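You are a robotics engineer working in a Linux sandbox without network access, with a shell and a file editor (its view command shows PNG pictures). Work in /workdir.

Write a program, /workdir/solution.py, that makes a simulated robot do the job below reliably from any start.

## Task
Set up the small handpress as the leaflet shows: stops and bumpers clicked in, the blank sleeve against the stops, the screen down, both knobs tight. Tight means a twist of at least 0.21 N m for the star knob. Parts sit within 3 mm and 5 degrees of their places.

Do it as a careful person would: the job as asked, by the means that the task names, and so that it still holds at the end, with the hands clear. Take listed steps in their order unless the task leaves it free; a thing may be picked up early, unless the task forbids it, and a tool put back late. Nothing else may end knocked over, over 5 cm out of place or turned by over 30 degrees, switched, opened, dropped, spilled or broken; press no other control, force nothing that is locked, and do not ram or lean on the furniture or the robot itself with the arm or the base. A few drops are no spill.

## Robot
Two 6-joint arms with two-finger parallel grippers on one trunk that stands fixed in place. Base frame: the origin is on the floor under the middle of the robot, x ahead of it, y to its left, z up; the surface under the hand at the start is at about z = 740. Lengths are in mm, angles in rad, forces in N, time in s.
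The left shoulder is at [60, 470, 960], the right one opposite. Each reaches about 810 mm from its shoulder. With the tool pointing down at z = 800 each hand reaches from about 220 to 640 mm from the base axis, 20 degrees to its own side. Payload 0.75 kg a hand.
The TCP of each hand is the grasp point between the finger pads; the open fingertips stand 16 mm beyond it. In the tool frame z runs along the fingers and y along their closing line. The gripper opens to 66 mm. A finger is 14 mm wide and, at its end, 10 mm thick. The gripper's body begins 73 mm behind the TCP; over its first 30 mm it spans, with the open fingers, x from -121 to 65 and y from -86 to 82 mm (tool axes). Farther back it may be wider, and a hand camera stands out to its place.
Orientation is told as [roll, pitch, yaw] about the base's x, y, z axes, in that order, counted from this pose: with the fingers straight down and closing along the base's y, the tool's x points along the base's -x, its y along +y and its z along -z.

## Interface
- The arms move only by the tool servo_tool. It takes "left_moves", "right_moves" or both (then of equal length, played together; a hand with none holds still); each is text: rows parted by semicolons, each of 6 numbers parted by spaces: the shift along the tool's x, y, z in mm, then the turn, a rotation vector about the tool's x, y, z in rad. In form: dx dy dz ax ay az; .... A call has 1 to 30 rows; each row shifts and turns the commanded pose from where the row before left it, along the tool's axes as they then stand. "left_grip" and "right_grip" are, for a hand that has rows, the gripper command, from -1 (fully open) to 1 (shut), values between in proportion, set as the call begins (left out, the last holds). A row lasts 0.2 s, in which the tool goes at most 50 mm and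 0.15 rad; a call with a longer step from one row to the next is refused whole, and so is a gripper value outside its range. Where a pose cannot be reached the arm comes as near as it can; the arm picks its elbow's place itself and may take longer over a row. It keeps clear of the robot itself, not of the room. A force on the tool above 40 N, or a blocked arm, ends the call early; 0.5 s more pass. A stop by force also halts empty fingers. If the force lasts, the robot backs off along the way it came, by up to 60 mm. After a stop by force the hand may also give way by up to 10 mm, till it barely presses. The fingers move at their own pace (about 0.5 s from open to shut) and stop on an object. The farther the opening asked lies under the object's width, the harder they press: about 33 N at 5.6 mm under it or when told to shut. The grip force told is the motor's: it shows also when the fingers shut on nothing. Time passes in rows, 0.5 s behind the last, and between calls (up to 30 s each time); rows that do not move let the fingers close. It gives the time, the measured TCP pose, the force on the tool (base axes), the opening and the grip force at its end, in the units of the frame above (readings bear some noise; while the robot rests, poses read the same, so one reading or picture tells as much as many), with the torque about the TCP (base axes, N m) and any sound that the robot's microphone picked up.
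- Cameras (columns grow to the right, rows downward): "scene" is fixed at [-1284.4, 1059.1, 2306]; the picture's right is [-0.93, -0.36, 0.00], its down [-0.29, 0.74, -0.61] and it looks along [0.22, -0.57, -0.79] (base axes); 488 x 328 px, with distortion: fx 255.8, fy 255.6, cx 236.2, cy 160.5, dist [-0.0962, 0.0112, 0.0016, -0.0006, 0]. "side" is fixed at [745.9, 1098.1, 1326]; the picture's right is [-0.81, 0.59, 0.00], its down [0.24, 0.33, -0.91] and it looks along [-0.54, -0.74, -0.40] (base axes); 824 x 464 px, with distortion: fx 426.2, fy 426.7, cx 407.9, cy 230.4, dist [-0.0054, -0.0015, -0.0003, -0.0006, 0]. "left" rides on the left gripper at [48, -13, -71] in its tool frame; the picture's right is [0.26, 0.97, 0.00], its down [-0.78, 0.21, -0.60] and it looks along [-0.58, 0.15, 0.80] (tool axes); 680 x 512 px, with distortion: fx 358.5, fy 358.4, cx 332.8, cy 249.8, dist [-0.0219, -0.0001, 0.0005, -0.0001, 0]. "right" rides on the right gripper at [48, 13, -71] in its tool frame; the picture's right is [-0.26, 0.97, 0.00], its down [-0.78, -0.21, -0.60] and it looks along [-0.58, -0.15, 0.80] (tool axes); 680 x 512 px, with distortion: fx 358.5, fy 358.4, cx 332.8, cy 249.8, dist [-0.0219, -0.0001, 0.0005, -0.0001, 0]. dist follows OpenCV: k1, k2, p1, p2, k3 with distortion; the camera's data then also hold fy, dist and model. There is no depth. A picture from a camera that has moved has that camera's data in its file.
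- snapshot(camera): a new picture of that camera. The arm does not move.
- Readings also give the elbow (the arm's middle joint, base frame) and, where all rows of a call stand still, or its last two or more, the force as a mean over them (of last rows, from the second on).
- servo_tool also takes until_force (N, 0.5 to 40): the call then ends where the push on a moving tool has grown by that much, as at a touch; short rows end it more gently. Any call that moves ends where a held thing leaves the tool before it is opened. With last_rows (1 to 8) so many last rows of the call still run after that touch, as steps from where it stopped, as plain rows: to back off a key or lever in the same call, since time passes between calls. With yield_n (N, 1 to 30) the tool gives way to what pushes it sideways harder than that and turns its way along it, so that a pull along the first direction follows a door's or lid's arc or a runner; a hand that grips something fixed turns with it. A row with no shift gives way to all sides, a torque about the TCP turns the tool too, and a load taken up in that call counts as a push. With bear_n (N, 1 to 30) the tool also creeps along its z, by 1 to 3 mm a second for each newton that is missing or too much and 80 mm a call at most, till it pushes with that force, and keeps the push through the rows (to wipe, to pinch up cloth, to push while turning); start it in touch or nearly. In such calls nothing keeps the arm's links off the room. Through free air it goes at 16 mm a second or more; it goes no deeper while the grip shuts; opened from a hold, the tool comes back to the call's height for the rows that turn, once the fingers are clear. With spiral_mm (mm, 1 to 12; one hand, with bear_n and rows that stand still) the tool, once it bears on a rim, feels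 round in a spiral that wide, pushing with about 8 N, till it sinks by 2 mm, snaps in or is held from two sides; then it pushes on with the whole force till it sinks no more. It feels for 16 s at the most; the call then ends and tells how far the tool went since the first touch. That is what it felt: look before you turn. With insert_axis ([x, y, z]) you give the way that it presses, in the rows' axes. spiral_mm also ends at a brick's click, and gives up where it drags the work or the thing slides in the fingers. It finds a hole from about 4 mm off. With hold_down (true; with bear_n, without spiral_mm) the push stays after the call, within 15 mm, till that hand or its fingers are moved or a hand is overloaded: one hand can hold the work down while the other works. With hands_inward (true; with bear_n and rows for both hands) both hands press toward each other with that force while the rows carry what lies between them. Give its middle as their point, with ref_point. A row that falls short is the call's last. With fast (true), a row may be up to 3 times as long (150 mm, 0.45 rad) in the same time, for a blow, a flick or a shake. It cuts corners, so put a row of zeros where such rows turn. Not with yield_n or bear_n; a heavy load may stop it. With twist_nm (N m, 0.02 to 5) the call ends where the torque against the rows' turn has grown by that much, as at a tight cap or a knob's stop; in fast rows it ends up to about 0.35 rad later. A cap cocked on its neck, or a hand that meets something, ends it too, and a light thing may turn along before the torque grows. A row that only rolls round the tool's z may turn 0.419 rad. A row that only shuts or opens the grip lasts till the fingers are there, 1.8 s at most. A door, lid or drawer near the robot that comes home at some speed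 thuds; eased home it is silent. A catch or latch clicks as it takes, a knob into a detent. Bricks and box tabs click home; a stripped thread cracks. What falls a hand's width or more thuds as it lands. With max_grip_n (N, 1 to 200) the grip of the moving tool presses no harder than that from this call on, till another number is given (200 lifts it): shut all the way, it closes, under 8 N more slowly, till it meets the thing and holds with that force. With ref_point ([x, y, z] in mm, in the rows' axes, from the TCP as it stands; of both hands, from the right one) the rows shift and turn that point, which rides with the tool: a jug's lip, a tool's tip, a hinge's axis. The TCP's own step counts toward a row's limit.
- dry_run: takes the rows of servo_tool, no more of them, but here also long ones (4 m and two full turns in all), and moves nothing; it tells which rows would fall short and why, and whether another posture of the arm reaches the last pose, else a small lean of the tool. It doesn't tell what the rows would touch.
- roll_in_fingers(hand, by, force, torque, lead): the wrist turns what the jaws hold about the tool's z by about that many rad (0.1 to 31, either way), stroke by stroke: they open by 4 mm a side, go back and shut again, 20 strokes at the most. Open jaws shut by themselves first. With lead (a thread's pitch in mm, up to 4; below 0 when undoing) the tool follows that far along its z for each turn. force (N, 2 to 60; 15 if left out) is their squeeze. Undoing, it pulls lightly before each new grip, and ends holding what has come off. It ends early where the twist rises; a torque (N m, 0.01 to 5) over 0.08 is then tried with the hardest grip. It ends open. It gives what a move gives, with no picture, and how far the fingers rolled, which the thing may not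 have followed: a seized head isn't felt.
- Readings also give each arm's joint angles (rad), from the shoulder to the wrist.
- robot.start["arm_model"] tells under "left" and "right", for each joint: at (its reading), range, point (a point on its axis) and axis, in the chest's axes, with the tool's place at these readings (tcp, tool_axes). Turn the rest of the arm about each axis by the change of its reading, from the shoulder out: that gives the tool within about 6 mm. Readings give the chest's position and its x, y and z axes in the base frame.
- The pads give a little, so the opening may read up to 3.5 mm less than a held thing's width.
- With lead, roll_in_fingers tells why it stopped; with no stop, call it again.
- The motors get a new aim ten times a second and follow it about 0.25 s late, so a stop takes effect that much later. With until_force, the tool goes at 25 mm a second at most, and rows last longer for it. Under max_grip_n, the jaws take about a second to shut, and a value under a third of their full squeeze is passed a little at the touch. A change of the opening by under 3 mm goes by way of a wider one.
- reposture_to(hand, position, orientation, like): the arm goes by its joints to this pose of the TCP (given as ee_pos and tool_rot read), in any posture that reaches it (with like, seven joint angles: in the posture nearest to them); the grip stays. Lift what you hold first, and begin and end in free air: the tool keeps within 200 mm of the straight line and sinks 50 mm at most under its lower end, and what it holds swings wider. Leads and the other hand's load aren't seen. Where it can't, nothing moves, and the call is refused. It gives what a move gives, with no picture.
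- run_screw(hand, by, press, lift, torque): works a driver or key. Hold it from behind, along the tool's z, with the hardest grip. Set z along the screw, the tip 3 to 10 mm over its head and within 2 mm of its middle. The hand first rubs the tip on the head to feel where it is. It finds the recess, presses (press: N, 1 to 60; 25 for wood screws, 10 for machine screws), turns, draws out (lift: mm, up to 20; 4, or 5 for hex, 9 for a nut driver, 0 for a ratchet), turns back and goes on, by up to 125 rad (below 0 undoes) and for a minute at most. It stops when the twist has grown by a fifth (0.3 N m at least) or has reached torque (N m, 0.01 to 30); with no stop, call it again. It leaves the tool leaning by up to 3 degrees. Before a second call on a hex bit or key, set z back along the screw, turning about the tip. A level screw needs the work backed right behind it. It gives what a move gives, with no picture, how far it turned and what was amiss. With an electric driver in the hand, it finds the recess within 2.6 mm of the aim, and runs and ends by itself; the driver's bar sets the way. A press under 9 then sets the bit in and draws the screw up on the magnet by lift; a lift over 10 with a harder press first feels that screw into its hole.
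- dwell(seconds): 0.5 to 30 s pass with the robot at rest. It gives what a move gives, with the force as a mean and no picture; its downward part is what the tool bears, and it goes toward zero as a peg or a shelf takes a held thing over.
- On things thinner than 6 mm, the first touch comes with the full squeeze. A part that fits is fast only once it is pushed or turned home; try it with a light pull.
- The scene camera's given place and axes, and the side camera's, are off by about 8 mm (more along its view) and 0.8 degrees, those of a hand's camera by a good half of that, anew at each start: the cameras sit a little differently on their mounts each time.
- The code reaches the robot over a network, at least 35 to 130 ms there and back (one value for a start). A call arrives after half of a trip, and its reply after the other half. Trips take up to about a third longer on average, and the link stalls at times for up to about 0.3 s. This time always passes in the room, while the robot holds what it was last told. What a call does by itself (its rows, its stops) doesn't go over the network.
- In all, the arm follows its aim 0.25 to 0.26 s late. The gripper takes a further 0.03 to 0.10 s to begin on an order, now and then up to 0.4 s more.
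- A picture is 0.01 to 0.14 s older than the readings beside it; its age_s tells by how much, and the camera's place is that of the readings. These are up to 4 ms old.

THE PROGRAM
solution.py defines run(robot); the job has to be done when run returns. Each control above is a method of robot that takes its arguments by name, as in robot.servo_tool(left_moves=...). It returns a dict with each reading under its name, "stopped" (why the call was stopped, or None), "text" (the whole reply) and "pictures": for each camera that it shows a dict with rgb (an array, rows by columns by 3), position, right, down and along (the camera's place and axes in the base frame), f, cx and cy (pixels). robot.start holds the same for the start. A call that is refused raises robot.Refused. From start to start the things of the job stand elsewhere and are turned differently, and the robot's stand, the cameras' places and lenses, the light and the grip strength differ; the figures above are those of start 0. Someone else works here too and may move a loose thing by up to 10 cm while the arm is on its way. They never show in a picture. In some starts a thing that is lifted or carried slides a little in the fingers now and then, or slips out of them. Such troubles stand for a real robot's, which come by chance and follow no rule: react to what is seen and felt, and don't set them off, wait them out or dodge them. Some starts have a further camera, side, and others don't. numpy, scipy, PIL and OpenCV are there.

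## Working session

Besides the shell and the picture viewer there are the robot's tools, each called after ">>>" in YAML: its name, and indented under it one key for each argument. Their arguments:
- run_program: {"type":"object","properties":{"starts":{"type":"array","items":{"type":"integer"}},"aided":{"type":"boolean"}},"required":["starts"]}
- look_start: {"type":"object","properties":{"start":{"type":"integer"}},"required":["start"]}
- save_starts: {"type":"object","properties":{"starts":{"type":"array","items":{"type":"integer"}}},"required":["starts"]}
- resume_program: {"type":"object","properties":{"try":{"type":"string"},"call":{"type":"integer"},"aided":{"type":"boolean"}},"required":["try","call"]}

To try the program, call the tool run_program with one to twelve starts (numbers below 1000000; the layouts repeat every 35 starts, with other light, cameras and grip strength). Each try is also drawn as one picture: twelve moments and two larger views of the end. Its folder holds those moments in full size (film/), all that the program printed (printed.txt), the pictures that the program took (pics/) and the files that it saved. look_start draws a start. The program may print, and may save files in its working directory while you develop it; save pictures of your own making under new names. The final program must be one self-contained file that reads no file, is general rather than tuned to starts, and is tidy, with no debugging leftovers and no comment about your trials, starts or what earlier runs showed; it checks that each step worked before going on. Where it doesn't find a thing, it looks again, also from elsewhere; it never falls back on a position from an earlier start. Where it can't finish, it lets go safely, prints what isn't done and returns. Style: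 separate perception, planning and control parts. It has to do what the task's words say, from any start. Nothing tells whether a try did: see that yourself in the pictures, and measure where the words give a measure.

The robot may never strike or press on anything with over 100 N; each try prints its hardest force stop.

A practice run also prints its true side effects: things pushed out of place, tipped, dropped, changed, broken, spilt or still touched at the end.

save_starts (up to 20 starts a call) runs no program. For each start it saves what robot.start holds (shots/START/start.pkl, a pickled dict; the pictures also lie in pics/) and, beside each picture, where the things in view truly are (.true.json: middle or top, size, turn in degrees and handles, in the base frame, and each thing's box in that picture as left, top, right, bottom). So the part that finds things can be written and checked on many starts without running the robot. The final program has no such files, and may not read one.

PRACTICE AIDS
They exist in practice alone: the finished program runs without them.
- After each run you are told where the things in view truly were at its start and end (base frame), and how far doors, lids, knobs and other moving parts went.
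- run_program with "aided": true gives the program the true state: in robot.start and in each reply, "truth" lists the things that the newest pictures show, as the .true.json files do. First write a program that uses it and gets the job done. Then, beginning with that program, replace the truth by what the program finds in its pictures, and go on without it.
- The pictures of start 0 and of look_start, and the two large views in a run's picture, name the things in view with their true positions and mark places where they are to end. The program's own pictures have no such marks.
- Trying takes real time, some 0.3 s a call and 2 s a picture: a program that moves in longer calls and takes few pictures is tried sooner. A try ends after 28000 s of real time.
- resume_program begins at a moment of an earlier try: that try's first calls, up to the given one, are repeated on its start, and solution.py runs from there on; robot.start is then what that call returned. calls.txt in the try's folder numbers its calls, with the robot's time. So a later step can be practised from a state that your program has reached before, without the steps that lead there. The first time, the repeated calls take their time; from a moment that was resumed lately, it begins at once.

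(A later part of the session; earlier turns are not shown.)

```bash
cd /workdir; cat src/40_planning.py
```

```text
# ----------------------------------------------------------------------------
# Planning: room for the hands
# ----------------------------------------------------------------------------

def skin(solid, step):
    """Points along the lines between the corners of a solid."""
    points = np.concatenate([np.linspace(a, b, int(np.linalg.norm(b - a) / step) + 2)
                             for a, b in itertools.combinations(solid.corners, 2)])
    points = points[solid.distance(points) > -0.1]
    kept = list(solid.corners)
    for point in points:
        if np.linalg.norm(kept - point, axis=1).min() > 0.7 * step:
            kept.append(point)
    return np.array(kept)


TIP_SKIN = skin(FINGER[0], 5)
FINGER_SKIN = np.concatenate([TIP_SKIN, skin(FINGER[1], 12), skin(FINGER[2], 22)])
BODY_SKIN = np.concatenate([skin(solid, step) for solid, step in zip(BODY, (20, 20, 15, 45))])


def finger_points(opening, points=FINGER_SKIN):
    """Points on both fingers, in the tool's frame."""
    return np.concatenate([(points + Y * opening / 2) * [1, side, 1] for side in (1, -1)])


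def body_points(arm):
    return BODY_SKIN * [1, -arm.side, 1]


def hand_points(arm, opening):
    return np.r_[body_points(arm), finger_points(opening)]


def hand_gap(A, B):
    """How far two open hands stay from each other, with the wide berth that the robot gives them."""
    points = np.r_[BODY_SKIN[::3], finger_points(FULL_OPENING)[::6],
                   list(itertools.product((-121, -30, 65), (-86, 0, 86), (-73, -103)))]
    return cKDTree(carry(A, points)).query(carry(B, points))[0].min()


def carry_each(poses, points):
    """Points carried by each of several poses."""
    poses = poses.astype(np.float32)
    return (poses[:, :3, :3] @ points.T.astype(np.float32) + poses[:, :3, 3:]).swapaxes(1, 2)


class Ground:
    """A map of the heights of all that stands on the table, in cells of a millimetre."""

    CORNER, SIZE = np.array([120, -800]), (780, 1600)
    MARGINS = (0, 1, 2, 4, 7, 12)

    def __init__(self, things):
        heights = np.full(self.SIZE, TABLE, np.float32)
        for thing in things:
            for solid in thing.shape.solids:
                corners = carry(thing.pose, solid.corners)[:, :2] - self.CORNER
                low = np.clip(np.floor(corners.min(0)).astype(int), 0, self.SIZE)
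                high = np.clip(np.ceil(corners.max(0)).astype(int) + 1, 0, self.SIZE)
                window = heights[low[0]:high[0], low[1]:high[1]]
                normals = solid.normals @ thing.pose[:3, :3].T
                cells = np.moveaxis(np.indices(window.shape), 0, -1) + low + self.CORNER
                left = solid.limits + normals @ thing.place - cells @ normals[:, :2].T
                up = normals[:, 2] > -1e-6
                top = (left[..., up] / np.maximum(normals[up, 2], 1e-6)).min(-1)
                bottom = (left[..., ~up] / normals[~up, 2]).max(-1)
                window[...] = np.where(top >= bottom, np.maximum(window, top), window)
        self.maps = [cv2.dilate(heights, np.ones((2 * m + 1, 2 * m + 1), np.uint8)).ravel() for m in self.MARGINS]

    def cells(self, points):
        row, column = ((points[..., k] + (0.5 - int(self.CORNER[k]))).astype(np.int32) for k in (0, 1))
        return row * self.SIZE[1] + column

    def heights(self, points, margin=0):
        return self.maps[self.MARGINS.index(margin)].take(self.cells(points), mode="clip")

    def headrooms(self, points, margins):
        """How high sets of points stay over everything within each of some margins around them."""
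        cells, z = self.cells(points), np.ascontiguousarray(points[..., 2])
        return [(z - self.maps[self.MARGINS.index(m)].take(cells, mode="clip")).min(-1) for m in margins]

    def headroom(self, points, margin=0):
        return self.headrooms(points, [margin])[0]


def strain(arm, tools):
    """How awkward poses are for an arm; infinite where it cannot reach them or rise from them."""
    q, allowed = arm.reach(tools)
    allowed = allowed & arm.reach(pose(20 * Z) @ tools)[1]
    q = np.moveaxis(q, -1, 0)
    cost = (0.2 / (q[2] - 0.45)) ** 2 + (0.25 / q[4]) ** 2 + (q[3] / 2.2) ** 4 + (q[5] / 2.8) ** 4
    return np.where(allowed, cost, np.inf)


def body_crowding(arm, tools, ground):
    """How tight poses are for a hand's body; infinite where it would touch something."""
    room = ground.headroom(carry_each(tools, body_points(arm)), 4)
    return np.where(room > 2, 4 / np.maximum(room, 2), np.inf)


def finger_crowding(tools, points, openings, ground):
    """How high fingers at several poses and openings stay over the ground, and over what is near them."""
    spread = (tools[:, :3, 1] * openings[:, None] / 2).astype(np.float32)[:, None]
    return np.minimum(*(ground.headrooms(carry_each(tools, points * [1, side, 1]) + side * spread, (0, 1, 2, 4, 7))
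                        for side in (1, -1)))


# ----------------------------------------------------------------------------
# Planning: grasps
# ----------------------------------------------------------------------------

PAD = np.array([[2.7 + u * (5 + 0.33 * up), 0, 17.1 + 0.5 * u - up]
                for up in np.arange(0, 24, 0.5) for u in np.linspace(-1, 1, 11)])
OVER = pose(R=rot(X * np.pi))


class Grasp:
    """A pose of the tool in a thing's frame, with the width between the pads there."""

    def __init__(self, spot, heading, tilt, width, tip, cost=0.0, below=False, rough=False):
        """The pads close on a spot, across the heading; their tips reach down to z = tip.

        From below, the hand comes from the thing's underside and tip is the height that they reach up to.
        A rough grasp does not lie flat on the thing's faces, and only serves to bring it to a stage.
        """
        axes, side = tool_axes(heading, tilt), OVER if below else np.eye(4)
        spot, tip = carry(side, spot), -tip if below else tip
        pad = PAD @ axes.T
        lift = tip - pad[:, 2].min()
        touch = pad[pad[:, 2] + lift < max(2 * spot[2] - tip, tip + 3)].mean(0)
        self.tool = side @ pose(np.r_[spot[:2] - touch[:2], lift], axes)
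        self.width, self.tilt, self.below, self.rough = width, tilt, below, rough
        self.cost = cost + 0.6 * tilt ** 2


@functools.cache
def grasps_for(kind):
    """The ways to hold a thing; those that its symmetry adds are left out."""
    tilts, slight = np.arange(-35, 61, 5) * DEG, np.arange(-20, 41, 10) * DEG
    half, quarter = np.pi, np.pi / 2
    if kind is PLATEN:
        return [Grasp((0, 0, 5), 0, tilt, 50, 2) for tilt in tilts]
    if kind is SLEEVE:
        return [Grasp((0, 0, 1), 0, tilt, 44, -2 - abs(tilt)) for tilt in tilts]
    if kind in (STOP, BUMPER):
        head, stem = (22, 7.8) if kind is STOP else (20, 9.6)
        return ([Grasp((0, 0, 1.5), 0, tilt, head, tip, cost) for tilt in tilts for tip, cost in ((-2, 0), (0, 0.7))]
                + [Grasp((0, 0, -5), 0, tilt, stem, -2.5, below=True) for tilt in slight])
    if kind is SCREEN:
        return [Grasp((0, y, 12), heading, tilt, 22, 4) for y in (-69, 69) for heading in (0, half) for tilt in tilts]
    if kind is JAW:
        return ([Grasp((x, 0, 4.5), heading, tilt, 42, 1.2, abs(x - 3) / 15)
                 for x in (-6, 3, 11) for heading in (0, half) for tilt in tilts]
                + [Grasp((3.1, 0, 4.5), heading, tilt, 36.3, 1.5, 0.3)
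                   for heading in (quarter, -quarter) for tilt in tilts]
                + [Grasp((3.1, 0, 4.5), heading + askew, tilt, (width + 12 * abs(np.sin(askew))) / np.cos(askew), 1.5,
                         2 + 10 * abs(askew), rough=True)
                   for heading, width in ((0, 42), (half, 42), (quarter, 36.3), (-quarter, 36.3))
                   for askew in np.array([-24, -12, 12, 24]) * DEG for tilt in tilts[1::2]]
                + [Grasp((3, 0, 3.5), heading, tilt, 42, 6.5, below=True) for heading in (0, half) for tilt in slight])
    if kind is KNOB:
        return ([Grasp((0, 0, 17), 0, tilt, 31.5, 10) for tilt in tilts]
                + [Grasp((0, 0, 4), 0, tilt, 15, 7, below=True) for tilt in slight])
    return [Grasp((x, 0, 62), 0, tilt, 18, 52, abs(x) / 40) for x in (-25, 0, 25) for tilt in tilts]


class Hold:
    """An arm with a grasp on a thing in a given pose, and how wide the fingers open there."""

    def __init__(self, arm, grasp, T, opening):
        self.arm, self.grasp, self.pose, self.opening = arm, grasp, T, opening

    @property
    def tool(self):
        return self.pose @ self.grasp.tool


class Access:
    """What it costs each arm to take or leave a thing with each grasp, at the best of some poses."""

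    SPARES = ((2.5, 2.5), (4, 1.3), (6.5, 0.6), (10, 0.2), (15, 0.0))   # room beside each pad, and its price
    NEARNESS = np.array([3.0, 1.0, 0.5, 0.15])      # the price of passing within 1, 2, 4 and 7 mm of something

    def __init__(self, arms, grasps, poses, ground, drop=0.0):
        """With drop, the thing may be let go that much above the poses."""
        self.arms, self.grasps, self.poses = arms, grasps, np.array(poses)
        tools = self.poses @ np.array([grasp.tool for grasp in grasps])[:, None]
        costs = np.full((len(arms), *tools.shape[:2]), np.inf)
        self.openings = np.zeros(tools.shape[:2])
        g, k = np.nonzero((np.abs(tools[..., 2, 1]) < 0.36) & (tools[..., 2, 2] < -0.3))
        strains = np.array([strain(arm, tools[g, k]) for arm in arms])
        usable = np.isfinite(strains).any(0)
        g, k, strains = g[usable], k[usable], strains[:, usable]
        tools, widths = tools[g, k], np.array([grasp.width for grasp in grasps])[g]
        slopes, shut = np.abs(tools[:, 2, 1]), finger_crowding(tools, TIP_SKIN, widths, ground)
        fingers, rises, index = np.full(len(g), np.inf), np.zeros(len(g)), np.flatnonzero(shut[0] > 0.6 - drop)
        for spare, price in self.SPARES:
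            opening = np.minimum(widths[index] + 2 * spare, FULL_OPENING)
            room = np.minimum(shut[:, index], finger_crowding(tools[index], FINGER_SKIN, opening, ground))
            rise = np.maximum(0.6 - room[0], 0.0)
            cost = price + self.NEARNESS @ (room[1:] + rise < 0) + 0.1 * rise + 2 * slopes[index]
            better = (rise <= drop) & (spare > 1 + 8 * slopes[index]) & (cost < fingers[index])
            chosen = index[better]
            fingers[chosen], rises[chosen] = cost[better], rise[better]
            self.openings[g[chosen], k[chosen]] = opening[better]
            index = index[rise <= drop]
        tools[:, 2, 3] += rises
        for a, arm in enumerate(arms):
            index = np.flatnonzero(np.isfinite(strains[a] + fingers))
            costs[a, g[index], k[index]] = strains[a, index] + fingers[index] + body_crowding(arm, tools[index], ground)
        self.costs, self.best = costs.min(2), costs.argmin(2)

    def hold(self, a, g):
        k = self.best[a, g]
        return Hold(self.arms[a], self.grasps[g], self.poses[k], self.openings[g, k])


class Leg:
    """One carry: the hold that takes a thing and the one that leaves it, at a stage or at its seat."""

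    def __init__(self, cost, take=None, leave=None, staged=False):
        self.cost, self.take, self.leave, self.staged = cost, take, leave, staged


def cheapest_leg(grasps, takes, leaves, weight=1.0):
    """The best way from one access to another, in one hand or handed from below to the other hand."""
    own = np.array([grasp.cost for grasp in grasps])
    costs = takes.costs + weight * leaves.costs + own
    best = np.unravel_index(costs.argmin(), costs.shape)
    if np.isfinite(costs[best]):
        return Leg(costs[best], takes.hold(*best), leaves.hold(*best))
    below, tilts = np.array([(grasp.below, grasp.tilt) for grasp in grasps]).T
    across = np.array([grasp.width for grasp in grasps]) < 40
    gives = np.where(below > 0, takes.costs + 3 * own, np.inf)
    gets = np.where((below == 0) & across & (np.abs(tilts) < 0.62), weight * leaves.costs + 3 * own, np.inf)[::-1]
    giver = (gives.min(1) + gets.min(1)).argmin()
    cost = gives[giver].min() + gets[giver].min() + 3
    if not np.isfinite(cost):
        return Leg(np.inf)
    return Leg(cost, takes.hold(giver, gives[giver].argmin()), leaves.hold(1 - giver, gets[giver].argmin()))


def stages_for(kind, bed, ground):
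    """The free places on the press where a thing can be put down to be grasped anew, each with its twins."""
    quarter = np.pi / 2
    if kind is PLATEN:
        spots = [level(-15, 92, 0), level(-15, -40, 0), level(*SLOT, 12)]
    elif kind is SLEEVE:
        spots = [level(*SLOT, 12)]
    elif kind in (STOP, BUMPER):
        spots = [level(x, y, STEM) for x, y in ((-105, -38), (-60, -38), (45, -45), (-150, -90), (-115, 98), (-55, 92))]
    elif kind is KNOB:
        spots = ([SCREEN_SEAT @ level(x, y, 20) for x, y in ((-149, 0), (-149, -60), (-149, 60), (-60, -69), (-60, 69))]
                 + [level(x, -90, 0) for x in (-150, 50)])
    elif kind is JAW:
        spots = [SCREEN_SEAT @ level(x, y, 20, yaw) @ pose((-14, 0, 0)) for x, y, yaw in (
            (-138, 0, 0), (-138, 38, 0), (-138, -38, 0), (-160, 0, 2 * quarter), (128, 0, 2 * quarter),
            *[(x, side * y, turn * side * quarter) for x in (-95, 20) for side in (1, -1)
              for y, turn in ((58, -1), (80, 1))])]
    else:
        spots = []
    return [kind.twins(bed @ spot) for spot in spots
            if ground.headroom(carry(bed @ spot, kind.shape.edges[:, 0]), 1) > -2.5]


def plan_leg(arms, thing, leaves, stages, ground, detour):
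    """The first leg of the best way for a thing to its seat, straight or by way of one or two stages."""
    grasps = grasps_for(thing.kind)
    takes = Access(arms, grasps, thing.kind.twins(thing.pose), ground)
    best = cheapest_leg(grasps, takes, leaves, 1.5)
    if best.cost <= takes.costs.min() + 1.5 * leaves.costs.min() + detour + 1:
        return best
    stages = [Access(arms, grasps, stage, ground) for stage in stages]
    last = [cheapest_leg(grasps, stage, leaves, 1.5).cost for stage in stages]
    for stage, onward in zip(stages, last):
        onward = min(onward, *(cheapest_leg(grasps, stage, other).cost + detour + cost
                               for other, cost in zip(stages, last)))
        leg = cheapest_leg(grasps, takes, stage)
        if leg.cost + detour + onward < best.cost:
            best = Leg(leg.cost + detour + onward, leg.take, leg.leave, True)
    return best
```

```bash
cd /workdir; cat src/50_control.py src/52_moves.py
```

```text
# ----------------------------------------------------------------------------
# Control: the arms
# ----------------------------------------------------------------------------

SUBSETS = np.array(list(itertools.product((0.0, 1.0), repeat=6))[1:])


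class Arm:
    """What an arm reads, and where its motors were last told to go."""

    JERK = np.array([1.4, 2.2, 2.8, 2.8, 2.8, 2.4]) * 1e-3  # scatter of where a joint comes to rest
    SAG = np.array([0, -19, -7, 2, 0, 0]) * 1e-3            # aim less angle, in the middle of the play
    STIFFNESS = np.array([100, 350, 350, 25, 60, 20]) * 1e3  # N mm per rad

    def __init__(self, name, start):
        self.name = name
        self.side = 1 if name == "left" else -1
        self.chain = Chain(start["arm_model"][name], np.array(start["chest position"]))
        self.read(start)
        self.eye = Eye(self.chain, start["pictures"][name], self.q)
        self.told_mount = self.eye.mount
        self.aim = self.q.copy()
        self.play = np.array([1.2, 13, 5, 2, 3, 2]) * 1e-3     # lag of a joint behind its aim, from friction
        self.sag = self.SAG.copy()
        self.lean = np.zeros(6)     # the side of the play on which each joint is
        self.held, self.grasp = None, None

    def refined(self, q, told):
        """The joint readings, made finer by a reading of the tool's pose."""
        weight = np.array([10, 10, 10, 2000, 2000, 2000.0])
        rows = self.chain.jacobian(q, told[:3, 3]) * weight[:, None]
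        miss = twist_between(self.chain.forward(q), told) * weight
        return q + np.linalg.solve(rows.T @ rows + np.eye(6) * 2e5, rows.T @ miss)

    def read(self, reply):
        axes = Rotation.from_euler("xyz", reply[self.name + "_tool_rot"]).as_matrix() @ DOWN
        q = np.array(reply[self.name + "_joint angles"])[Chain.JOINTS]
        self.q = self.refined(q, pose(reply[self.name + "_ee_pos"], axes))
        self.opening = reply[self.name + "_gripper_width"]
        self.squeeze = reply[self.name + "_finger_force"]
        self.force = np.array(reply.get(self.name + "_mean force", reply[self.name + "_wrist_force"]))
        self.torque = np.array(reply[self.name + "_ft_torque"])

    @property
    def tool(self):
        return self.eye.tool(self.q)

    def reach(self, T, margin=0.0):
        """The joint readings at which the tool truly has a pose, and whether they are allowed."""
        q = self.chain.solve(T) - self.eye.offsets
        low = np.maximum(self.chain.low + 0.05, [-4, -4, 0.56, -4, 0.15, -4]) + margin
        return q, np.all((q > low) & (q < self.chain.high - 0.05 - margin), -1)

    def solve(self, T, margin=0.0):
        q, allowed = self.reach(T, margin)
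        return q if allowed else None

    def aims(self, path):
        """Aims that lead the joints along a path in spite of their friction."""
        aims, before = [], self.q
        for q in path:
            self.lean = np.where(np.abs(q - before) > 3e-4, np.sign(q - before), self.lean)
            aims.append(q + self.sag + self.lean * self.play)
            before = q
        return aims

    def rates(self, point):
        """Shift of a point of the tool, and the tool's turn, per joint."""
        return self.chain.jacobian(self.q + self.eye.offsets, carry(self.tool, point))

    def load(self, force, point):
        """How far the aims must lie beyond the joints for a point of the tool to exert a force."""
        return force @ self.rates(point)[:3] / self.STIFFNESS

    def trim(self, T, point, lever, height=1.0):
        """The joint steps that bring a point of the tool nearest to where it is at pose T, and the error now.

        Joints move in little jerks, so those with a long lever are spared for small errors.
        Turns count at the given lever, errors along the shoulder's arc with the weight height.
        """
        rows, weight = self.rates(point), np.diag([1, 1, 1, lever, lever, lever])
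        arc = unit(rows[:3, 1])
        weight[:3, :3] -= (1 - height) * np.outer(arc, arc)
        miss = weight @ np.r_[carry(T, point) - carry(self.tool, point), twist_between(self.tool, T)[3:]]
        rows = weight @ rows * SUBSETS[:, None]
        steps = np.linalg.solve(rows.swapaxes(1, 2) @ rows + 300 * np.eye(6), (miss @ rows)[..., None])[..., 0]
        costs = (np.sum((np.einsum("nij,nj->ni", rows, steps) - miss) ** 2, 1)
                 + 0.6 * np.sum((rows * self.JERK) ** 2, (1, 2)) + 300 * np.sum(steps ** 2, 1))
        return steps[costs.argmin()], np.linalg.norm(miss)

    def learn(self, before):
        """After a move through free air: where does the play lie now?"""
        lag = self.aim - self.q
        surprise = ((self.q - before) * self.lean > 0.002) * (lag - self.lean * self.play - self.sag)
        self.play = np.clip(self.play + 0.12 * self.lean * np.clip(surprise, -0.008, 0.008), 0, 0.03)
        sag = np.clip(self.sag + 0.3 * np.clip(surprise, -0.015, 0.015), lag - self.play - 0.007,
                      lag + self.play + 0.007)
        self.sag = np.clip(sag, self.SAG - 0.018, self.SAG + 0.018)


class Rig:
    """Both arms, and the calls that move them."""

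    ROW_SHIFT, ROW_TURN, ROWS = 48.0, 0.145, 30

    def __init__(self, robot):
        self.robot = robot
        self.left, self.right = self.arms = [Arm(name, robot.start) for name in HANDS]
        for arm in self.arms:
            self.sync(arm)

    def other(self, arm):
        return self.right if arm is self.left else self.left

    def take_in(self, reply):
        for arm in self.arms:
            arm.read(reply)
            if arm.held:
                arm.held.pose = arm.tool @ arm.grasp
        self.reply = reply
        return reply["stopped"]

    def sync(self, arm):
        """Tie the record of an arm's aim to its true command again, without moving it."""
        arm.aim, arm.lean, arm.astray = arm.q + arm.sag, np.zeros(6), False
        T = arm.chain.forward(arm.aim)
        angles = Rotation.from_matrix(T[:3, :3] @ DOWN).as_euler("xyz")
        self.take_in(self.robot.reposture_to(hand=arm.name, position=T[:3, 3].tolist(), orientation=angles.tolist(),
                                             like=np.insert(arm.q, 2, 0).tolist()))

    def send(self, aims, openings=None, **options):
        """Play joint aims, one list for each arm that moves. Returns why it stopped early, if it did."""
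        arms = list(aims)
        steps = [[arm.aim for arm in arms]]
        for goals in zip(*aims.values()):
            starts = steps[-1]
            twists = np.array([twist_between(arm.chain.forward(a), arm.chain.forward(b))
                               for arm, a, b in zip(arms, starts, goals)])
            count = int(max(np.linalg.norm(twists[:, :3], axis=1).max() / self.ROW_SHIFT,
                            np.linalg.norm(twists[:, 3:], axis=1).max() / self.ROW_TURN) * 1.02) + 1
            steps += [[a + (b - a) * (i + 1) / count for a, b in zip(starts, goals)] for i in range(count)]
        for first in range(0, len(steps) - 1, self.ROWS):
            chunk, call = steps[first:first + self.ROWS + 1], dict(options)
            for k, arm in enumerate(arms):
                poses = [arm.chain.forward(step[k]) for step in chunk]
                rows = [inverse(a) @ b for a, b in zip(poses, poses[1:])]
                call[arm.name + "_moves"] = ";".join(
                    " ".join(f"{x:.6f}" for x in (*row[:3, 3], *rotvec(row))) for row in rows)
                arm.aim = chunk[-1][k]
                if openings and arm in openings:
                    call[arm.name + "_grip"] = float(np.clip(1 - 2 * openings[arm] / FULL_OPENING, -1, 1))
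            stopped = self.take_in(self.robot.servo_tool(**call))
            if stopped:
                for arm in arms:
                    arm.aim, arm.lean, arm.astray = arm.q + arm.sag, np.zeros(6), True
                return stopped
        return None

    def follow(self, paths, openings=None, rest=0, **options):
        """Move through free air along paths of joint readings."""
        length = max(map(len, paths.values())) + rest
        before = {arm: arm.q for arm in paths}
        aims = {arm: arm.aims(list(path) + [path[-1]] * (length - len(path))) for arm, path in paths.items()}
        stopped = self.send(aims, openings, **options)
        for arm, path in paths.items():
            if not stopped and np.abs(arm.q - path[-1]).max() > 0.04:
                stopped = self.send({arm: [arm.aim] * 3})
            if np.abs(arm.q - path[-1]).max() > 0.07:
                stopped, arm.astray = stopped or "held back", True
            if not stopped:
                arm.learn(before[arm])
        return stopped

    def nudge(self, arm, step):
        """Move joints by small steps. A step too small to overcome their sticking starts from farther back."""
        before, arm.lean = arm.q, np.sign(step)
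        short = (step != 0) & (np.abs(step) < 1.5 * arm.JERK)
        goal = arm.q + step + arm.sag + arm.lean * arm.play
        back = np.where(short, arm.q + arm.sag - arm.lean * (arm.play + 3 * arm.JERK), goal)
        self.send({arm: [back, back, goal] if short.any() else [goal]})
        arm.learn(before)

    def settle(self, arm, T, point=FINGERTIP, tolerance=0.8, lever=50.0, height=1.0, tries=5):
        """Correct the tool's pose till a point of it is where it belongs. Returns the error left."""
        for attempt in range(tries + 1):
            step, error = arm.trim(T, point, lever, height)
            if error < tolerance or attempt == tries:
                return error
            self.nudge(arm, step)

    def sweep(self, arm, goal, pace=1.0, start=None):
        """A straight path of the joints, in as few rows as the pace allows."""
        start = arm.q if start is None else start
        poses = [arm.chain.forward(q) for q in np.linspace(start, goal, 7)]
        twists = np.array([twist_between(a, b) for a, b in zip(poses, poses[1:])])
        rows = 6 * max(np.linalg.norm(twists[:, :3], axis=1).max() / self.ROW_SHIFT,
                       np.linalg.norm(twists[:, 3:], axis=1).max() / self.ROW_TURN)
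        return list(np.linspace(start, goal, int(1.08 * rows / pace) + 2)[1:])

    def look(self, arm):
        picture = self.robot.snapshot(camera=arm.name)["pictures"][arm.name]
        q = arm.refined(arm.q, camera_pose(picture) @ inverse(arm.told_mount))
        return View(arm.eye, picture, q, arm.opening)


# ----------------------------------------------------------------------------
# Control: moving about among the things
# ----------------------------------------------------------------------------

PARKED = np.array([0.0, -0.25, 2.05, 0.0, 1.35, 0.0])
SHOULDER = np.eye(6)[1]
WIGGLE = np.array([3, 0, 5, 5, 5, 0]) * 1e-3    # about as much as the joints' friction takes up


def blend(A, B, share):
    return nudged(A, share * twist_between(A, B))


class Mover:
    """Moves the hands among the things on the table."""

    def __init__(self, rig, things):
        self.rig, self.things = rig, things

    def ground(self, *without):
        held = [arm.held for arm in self.rig.arms]
        return Ground([thing for thing in self.things if thing not in without and thing not in held])

    @staticmethod
    def joints(arm, T):
        q = arm.solve(T, -0.1)
        if q is None:
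            raise Failure(f"a pose is out of the {arm.name} arm's reach")
        return q

    @staticmethod
    def above(arm, T, height):
        """Joints for a pose over T, drawn in toward the shoulder where the reach asks for that."""
        inward = unit((arm.chain.shoulder - T[:3, 3]) * [1, 1, 0])
        for back in (0, 5, 10, 20, 40, -20, -50):
            q = arm.solve(shifted(T, height * Z + back * inward), -0.1)
            if q is not None:
                return q
        raise Failure(f"the {arm.name} arm cannot rise from a pose")

    def straight(self, arm, A, B, step):
        twist = twist_between(A, B)
        count = int(max(np.linalg.norm(twist[:3]), 250 * np.linalg.norm(twist[3:])) / step) + 1
        return [self.joints(arm, blend(A, B, (i + 1) / count)) for i in range(count)]

    def run(self, arm, path, opening=None, rest=0):
        stopped = self.rig.follow({arm: path}, None if opening is None else {arm: opening}, rest)
        if stopped:
            raise Failure(f"the {arm.name} arm was {stopped}")

    def line(self, arm, T, step=12.0, opening=None, rest=0):
        """Go straight to a pose through free air; step is the way per row."""
        self.run(arm, self.straight(arm, arm.tool, T, step), opening, rest)

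    def travel(self, arm, goal, opening=None, rest=0):
        """Go to a pose: up, across and down, as high as the things on the way ask."""
        ground, start = self.ground(), arm.tool
        points = hand_points(arm.opening if opening is None else opening)[::2]
        if arm.held:
            points = np.r_[points, carry(arm.grasp, arm.held.shape.edges[:, 0])]
        pace = 0.6 if arm.held else 1.0
        for height in np.arange(min(start[2, 3], goal[2, 3]), 1150, 20):
            rise, fall = ([self.above(arm, T, h) for h in np.linspace(0, max(height - T[2, 3], 0), 1 + int(
                np.ceil(max(height - T[2, 3], 0) / (36 * pace))))] for T in (start, goal))
            across = self.rig.sweep(arm, fall[-1], pace, rise[-1])
            checked = [rise[-1], *across]
            checked += [(a + b) / 2 for a, b in zip(checked, across)]
            if all(ground.headroom(carry(arm.eye.tool(q), points), 12) > 18 for q in checked):
                return self.run(arm, rise[1:] + across + fall[-2::-1], opening, rest)
        raise Failure(f"the {arm.name} arm finds no free way")

    def park(self, arm):
        if np.abs(arm.q - PARKED).max() > 0.2:
            self.travel(arm, arm.eye.tool(PARKED))

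    def push(self, arm, poses, **options):
        """Aim at poses that may lie beyond a contact; the soft joints turn the excess into a force."""
        aims = [self.joints(arm, T) + arm.sag for T in poses]
        return self.rig.send({arm: aims}, **options)

    def grip(self, arm, opening, force=200):
        self.rig.send({arm: [arm.aim]}, {arm: opening}, max_grip_n=force)



    @staticmethod
    def swung(arm, T, point, height):
        """The pose from which the shoulder alone lowers a point of the tool by a height to where it is at T."""
        q = Mover.joints(arm, T)
        return arm.eye.tool(q - SHOULDER * height / np.linalg.norm((carry(T, point) - arm.chain.shoulder)[:2]))

    def lower(self, arm, point, way, force, wiggle=1.0):
        """Lower the tool by the shoulder, so that it does not stray, and bear down. Returns how far it sank."""
        start, load = carry(arm.tool, point), arm.load(-force * Z, point)
        still = arm.q + arm.sag + SHOULDER * arm.play
        down = SHOULDER * way / -arm.rates(point)[2, 1]
        aims = [still + share * down + share ** 2 * load for share in ((0.3, 0.7, 1) if way else (1,))]
        if wiggle:
            aims += [aims[-1] + wiggle * WIGGLE * [a, 0, b, -a, b, 0] for a, b in ((1, 0), (0, 1), (-1, 0), (0, -1), (0, 0))]
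        arm.lean = SHOULDER.copy()
        self.rig.send({arm: aims})
        return start[2] - carry(arm.tool, point)[2]

    def seek(self, arm, T, point, depth, force, capture, taps):
        """Tap round the place where a point of the tool touches at pose T, till it sinks in by a depth."""
        centre = carry(T, point)
        places = np.indices((41, 41)).reshape(2, -1).T * 0.25 - 5
        squared = np.sum(places ** 2, 1)
        belief = np.exp(-squared / 1.6) + 0.06 * np.exp(-squared / 9)

        def caught(offset):
            return np.exp(-(np.sum((places - offset[..., None, :]) ** 2, -1) / capture ** 2) ** 2)

        catches, surface, drift = caught(places), centre[2], np.zeros(2)
        for tap in range(taps):
            chances = catches @ belief
            goal = shifted(T, np.r_[places[chances.argmax()] - drift, surface - centre[2]])
            for attempt in range(8):
                self.rig.nudge(arm, arm.trim(self.swung(arm, goal, point, 5.0), point, 40.0, 0.3)[0]
                               if attempt or not tap else -SHOULDER * 5 / -arm.rates(point)[2, 1])
                here, arc = carry(arm.tool, point), arm.rates(point)[:3, 1]
                landing = (here + arc * (surface - here[2]) / arc[2] - centre)[:2]
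                if caught(landing + drift) @ belief > (0.65 - 0.06 * attempt) * chances.max():
                    break
            sank = self.lower(arm, point, max(here[2] - surface, 0.1), force)
            trace = [carry(arm.tool, point) - centre]
            while sank > 0.3 and carry(arm.tool, point)[2] > centre[2] - depth:
                sank = self.lower(arm, point, 0, force)
                trace.append(carry(arm.tool, point) - centre)
            here = carry(arm.tool, point)
            log("  tap", tap, attempt, places[chances.argmax()], landing, *trace, arm.force)
            if here[2] <= centre[2] - depth:
                return True
            belief = belief * (1 - 0.8 * caught((here - centre)[:2]))
            drift += 0.3 * (np.clip((here - centre)[:2] - landing, -2, 2) - drift)
            surface += 0.5 * (here[2] - surface)
        return False
```

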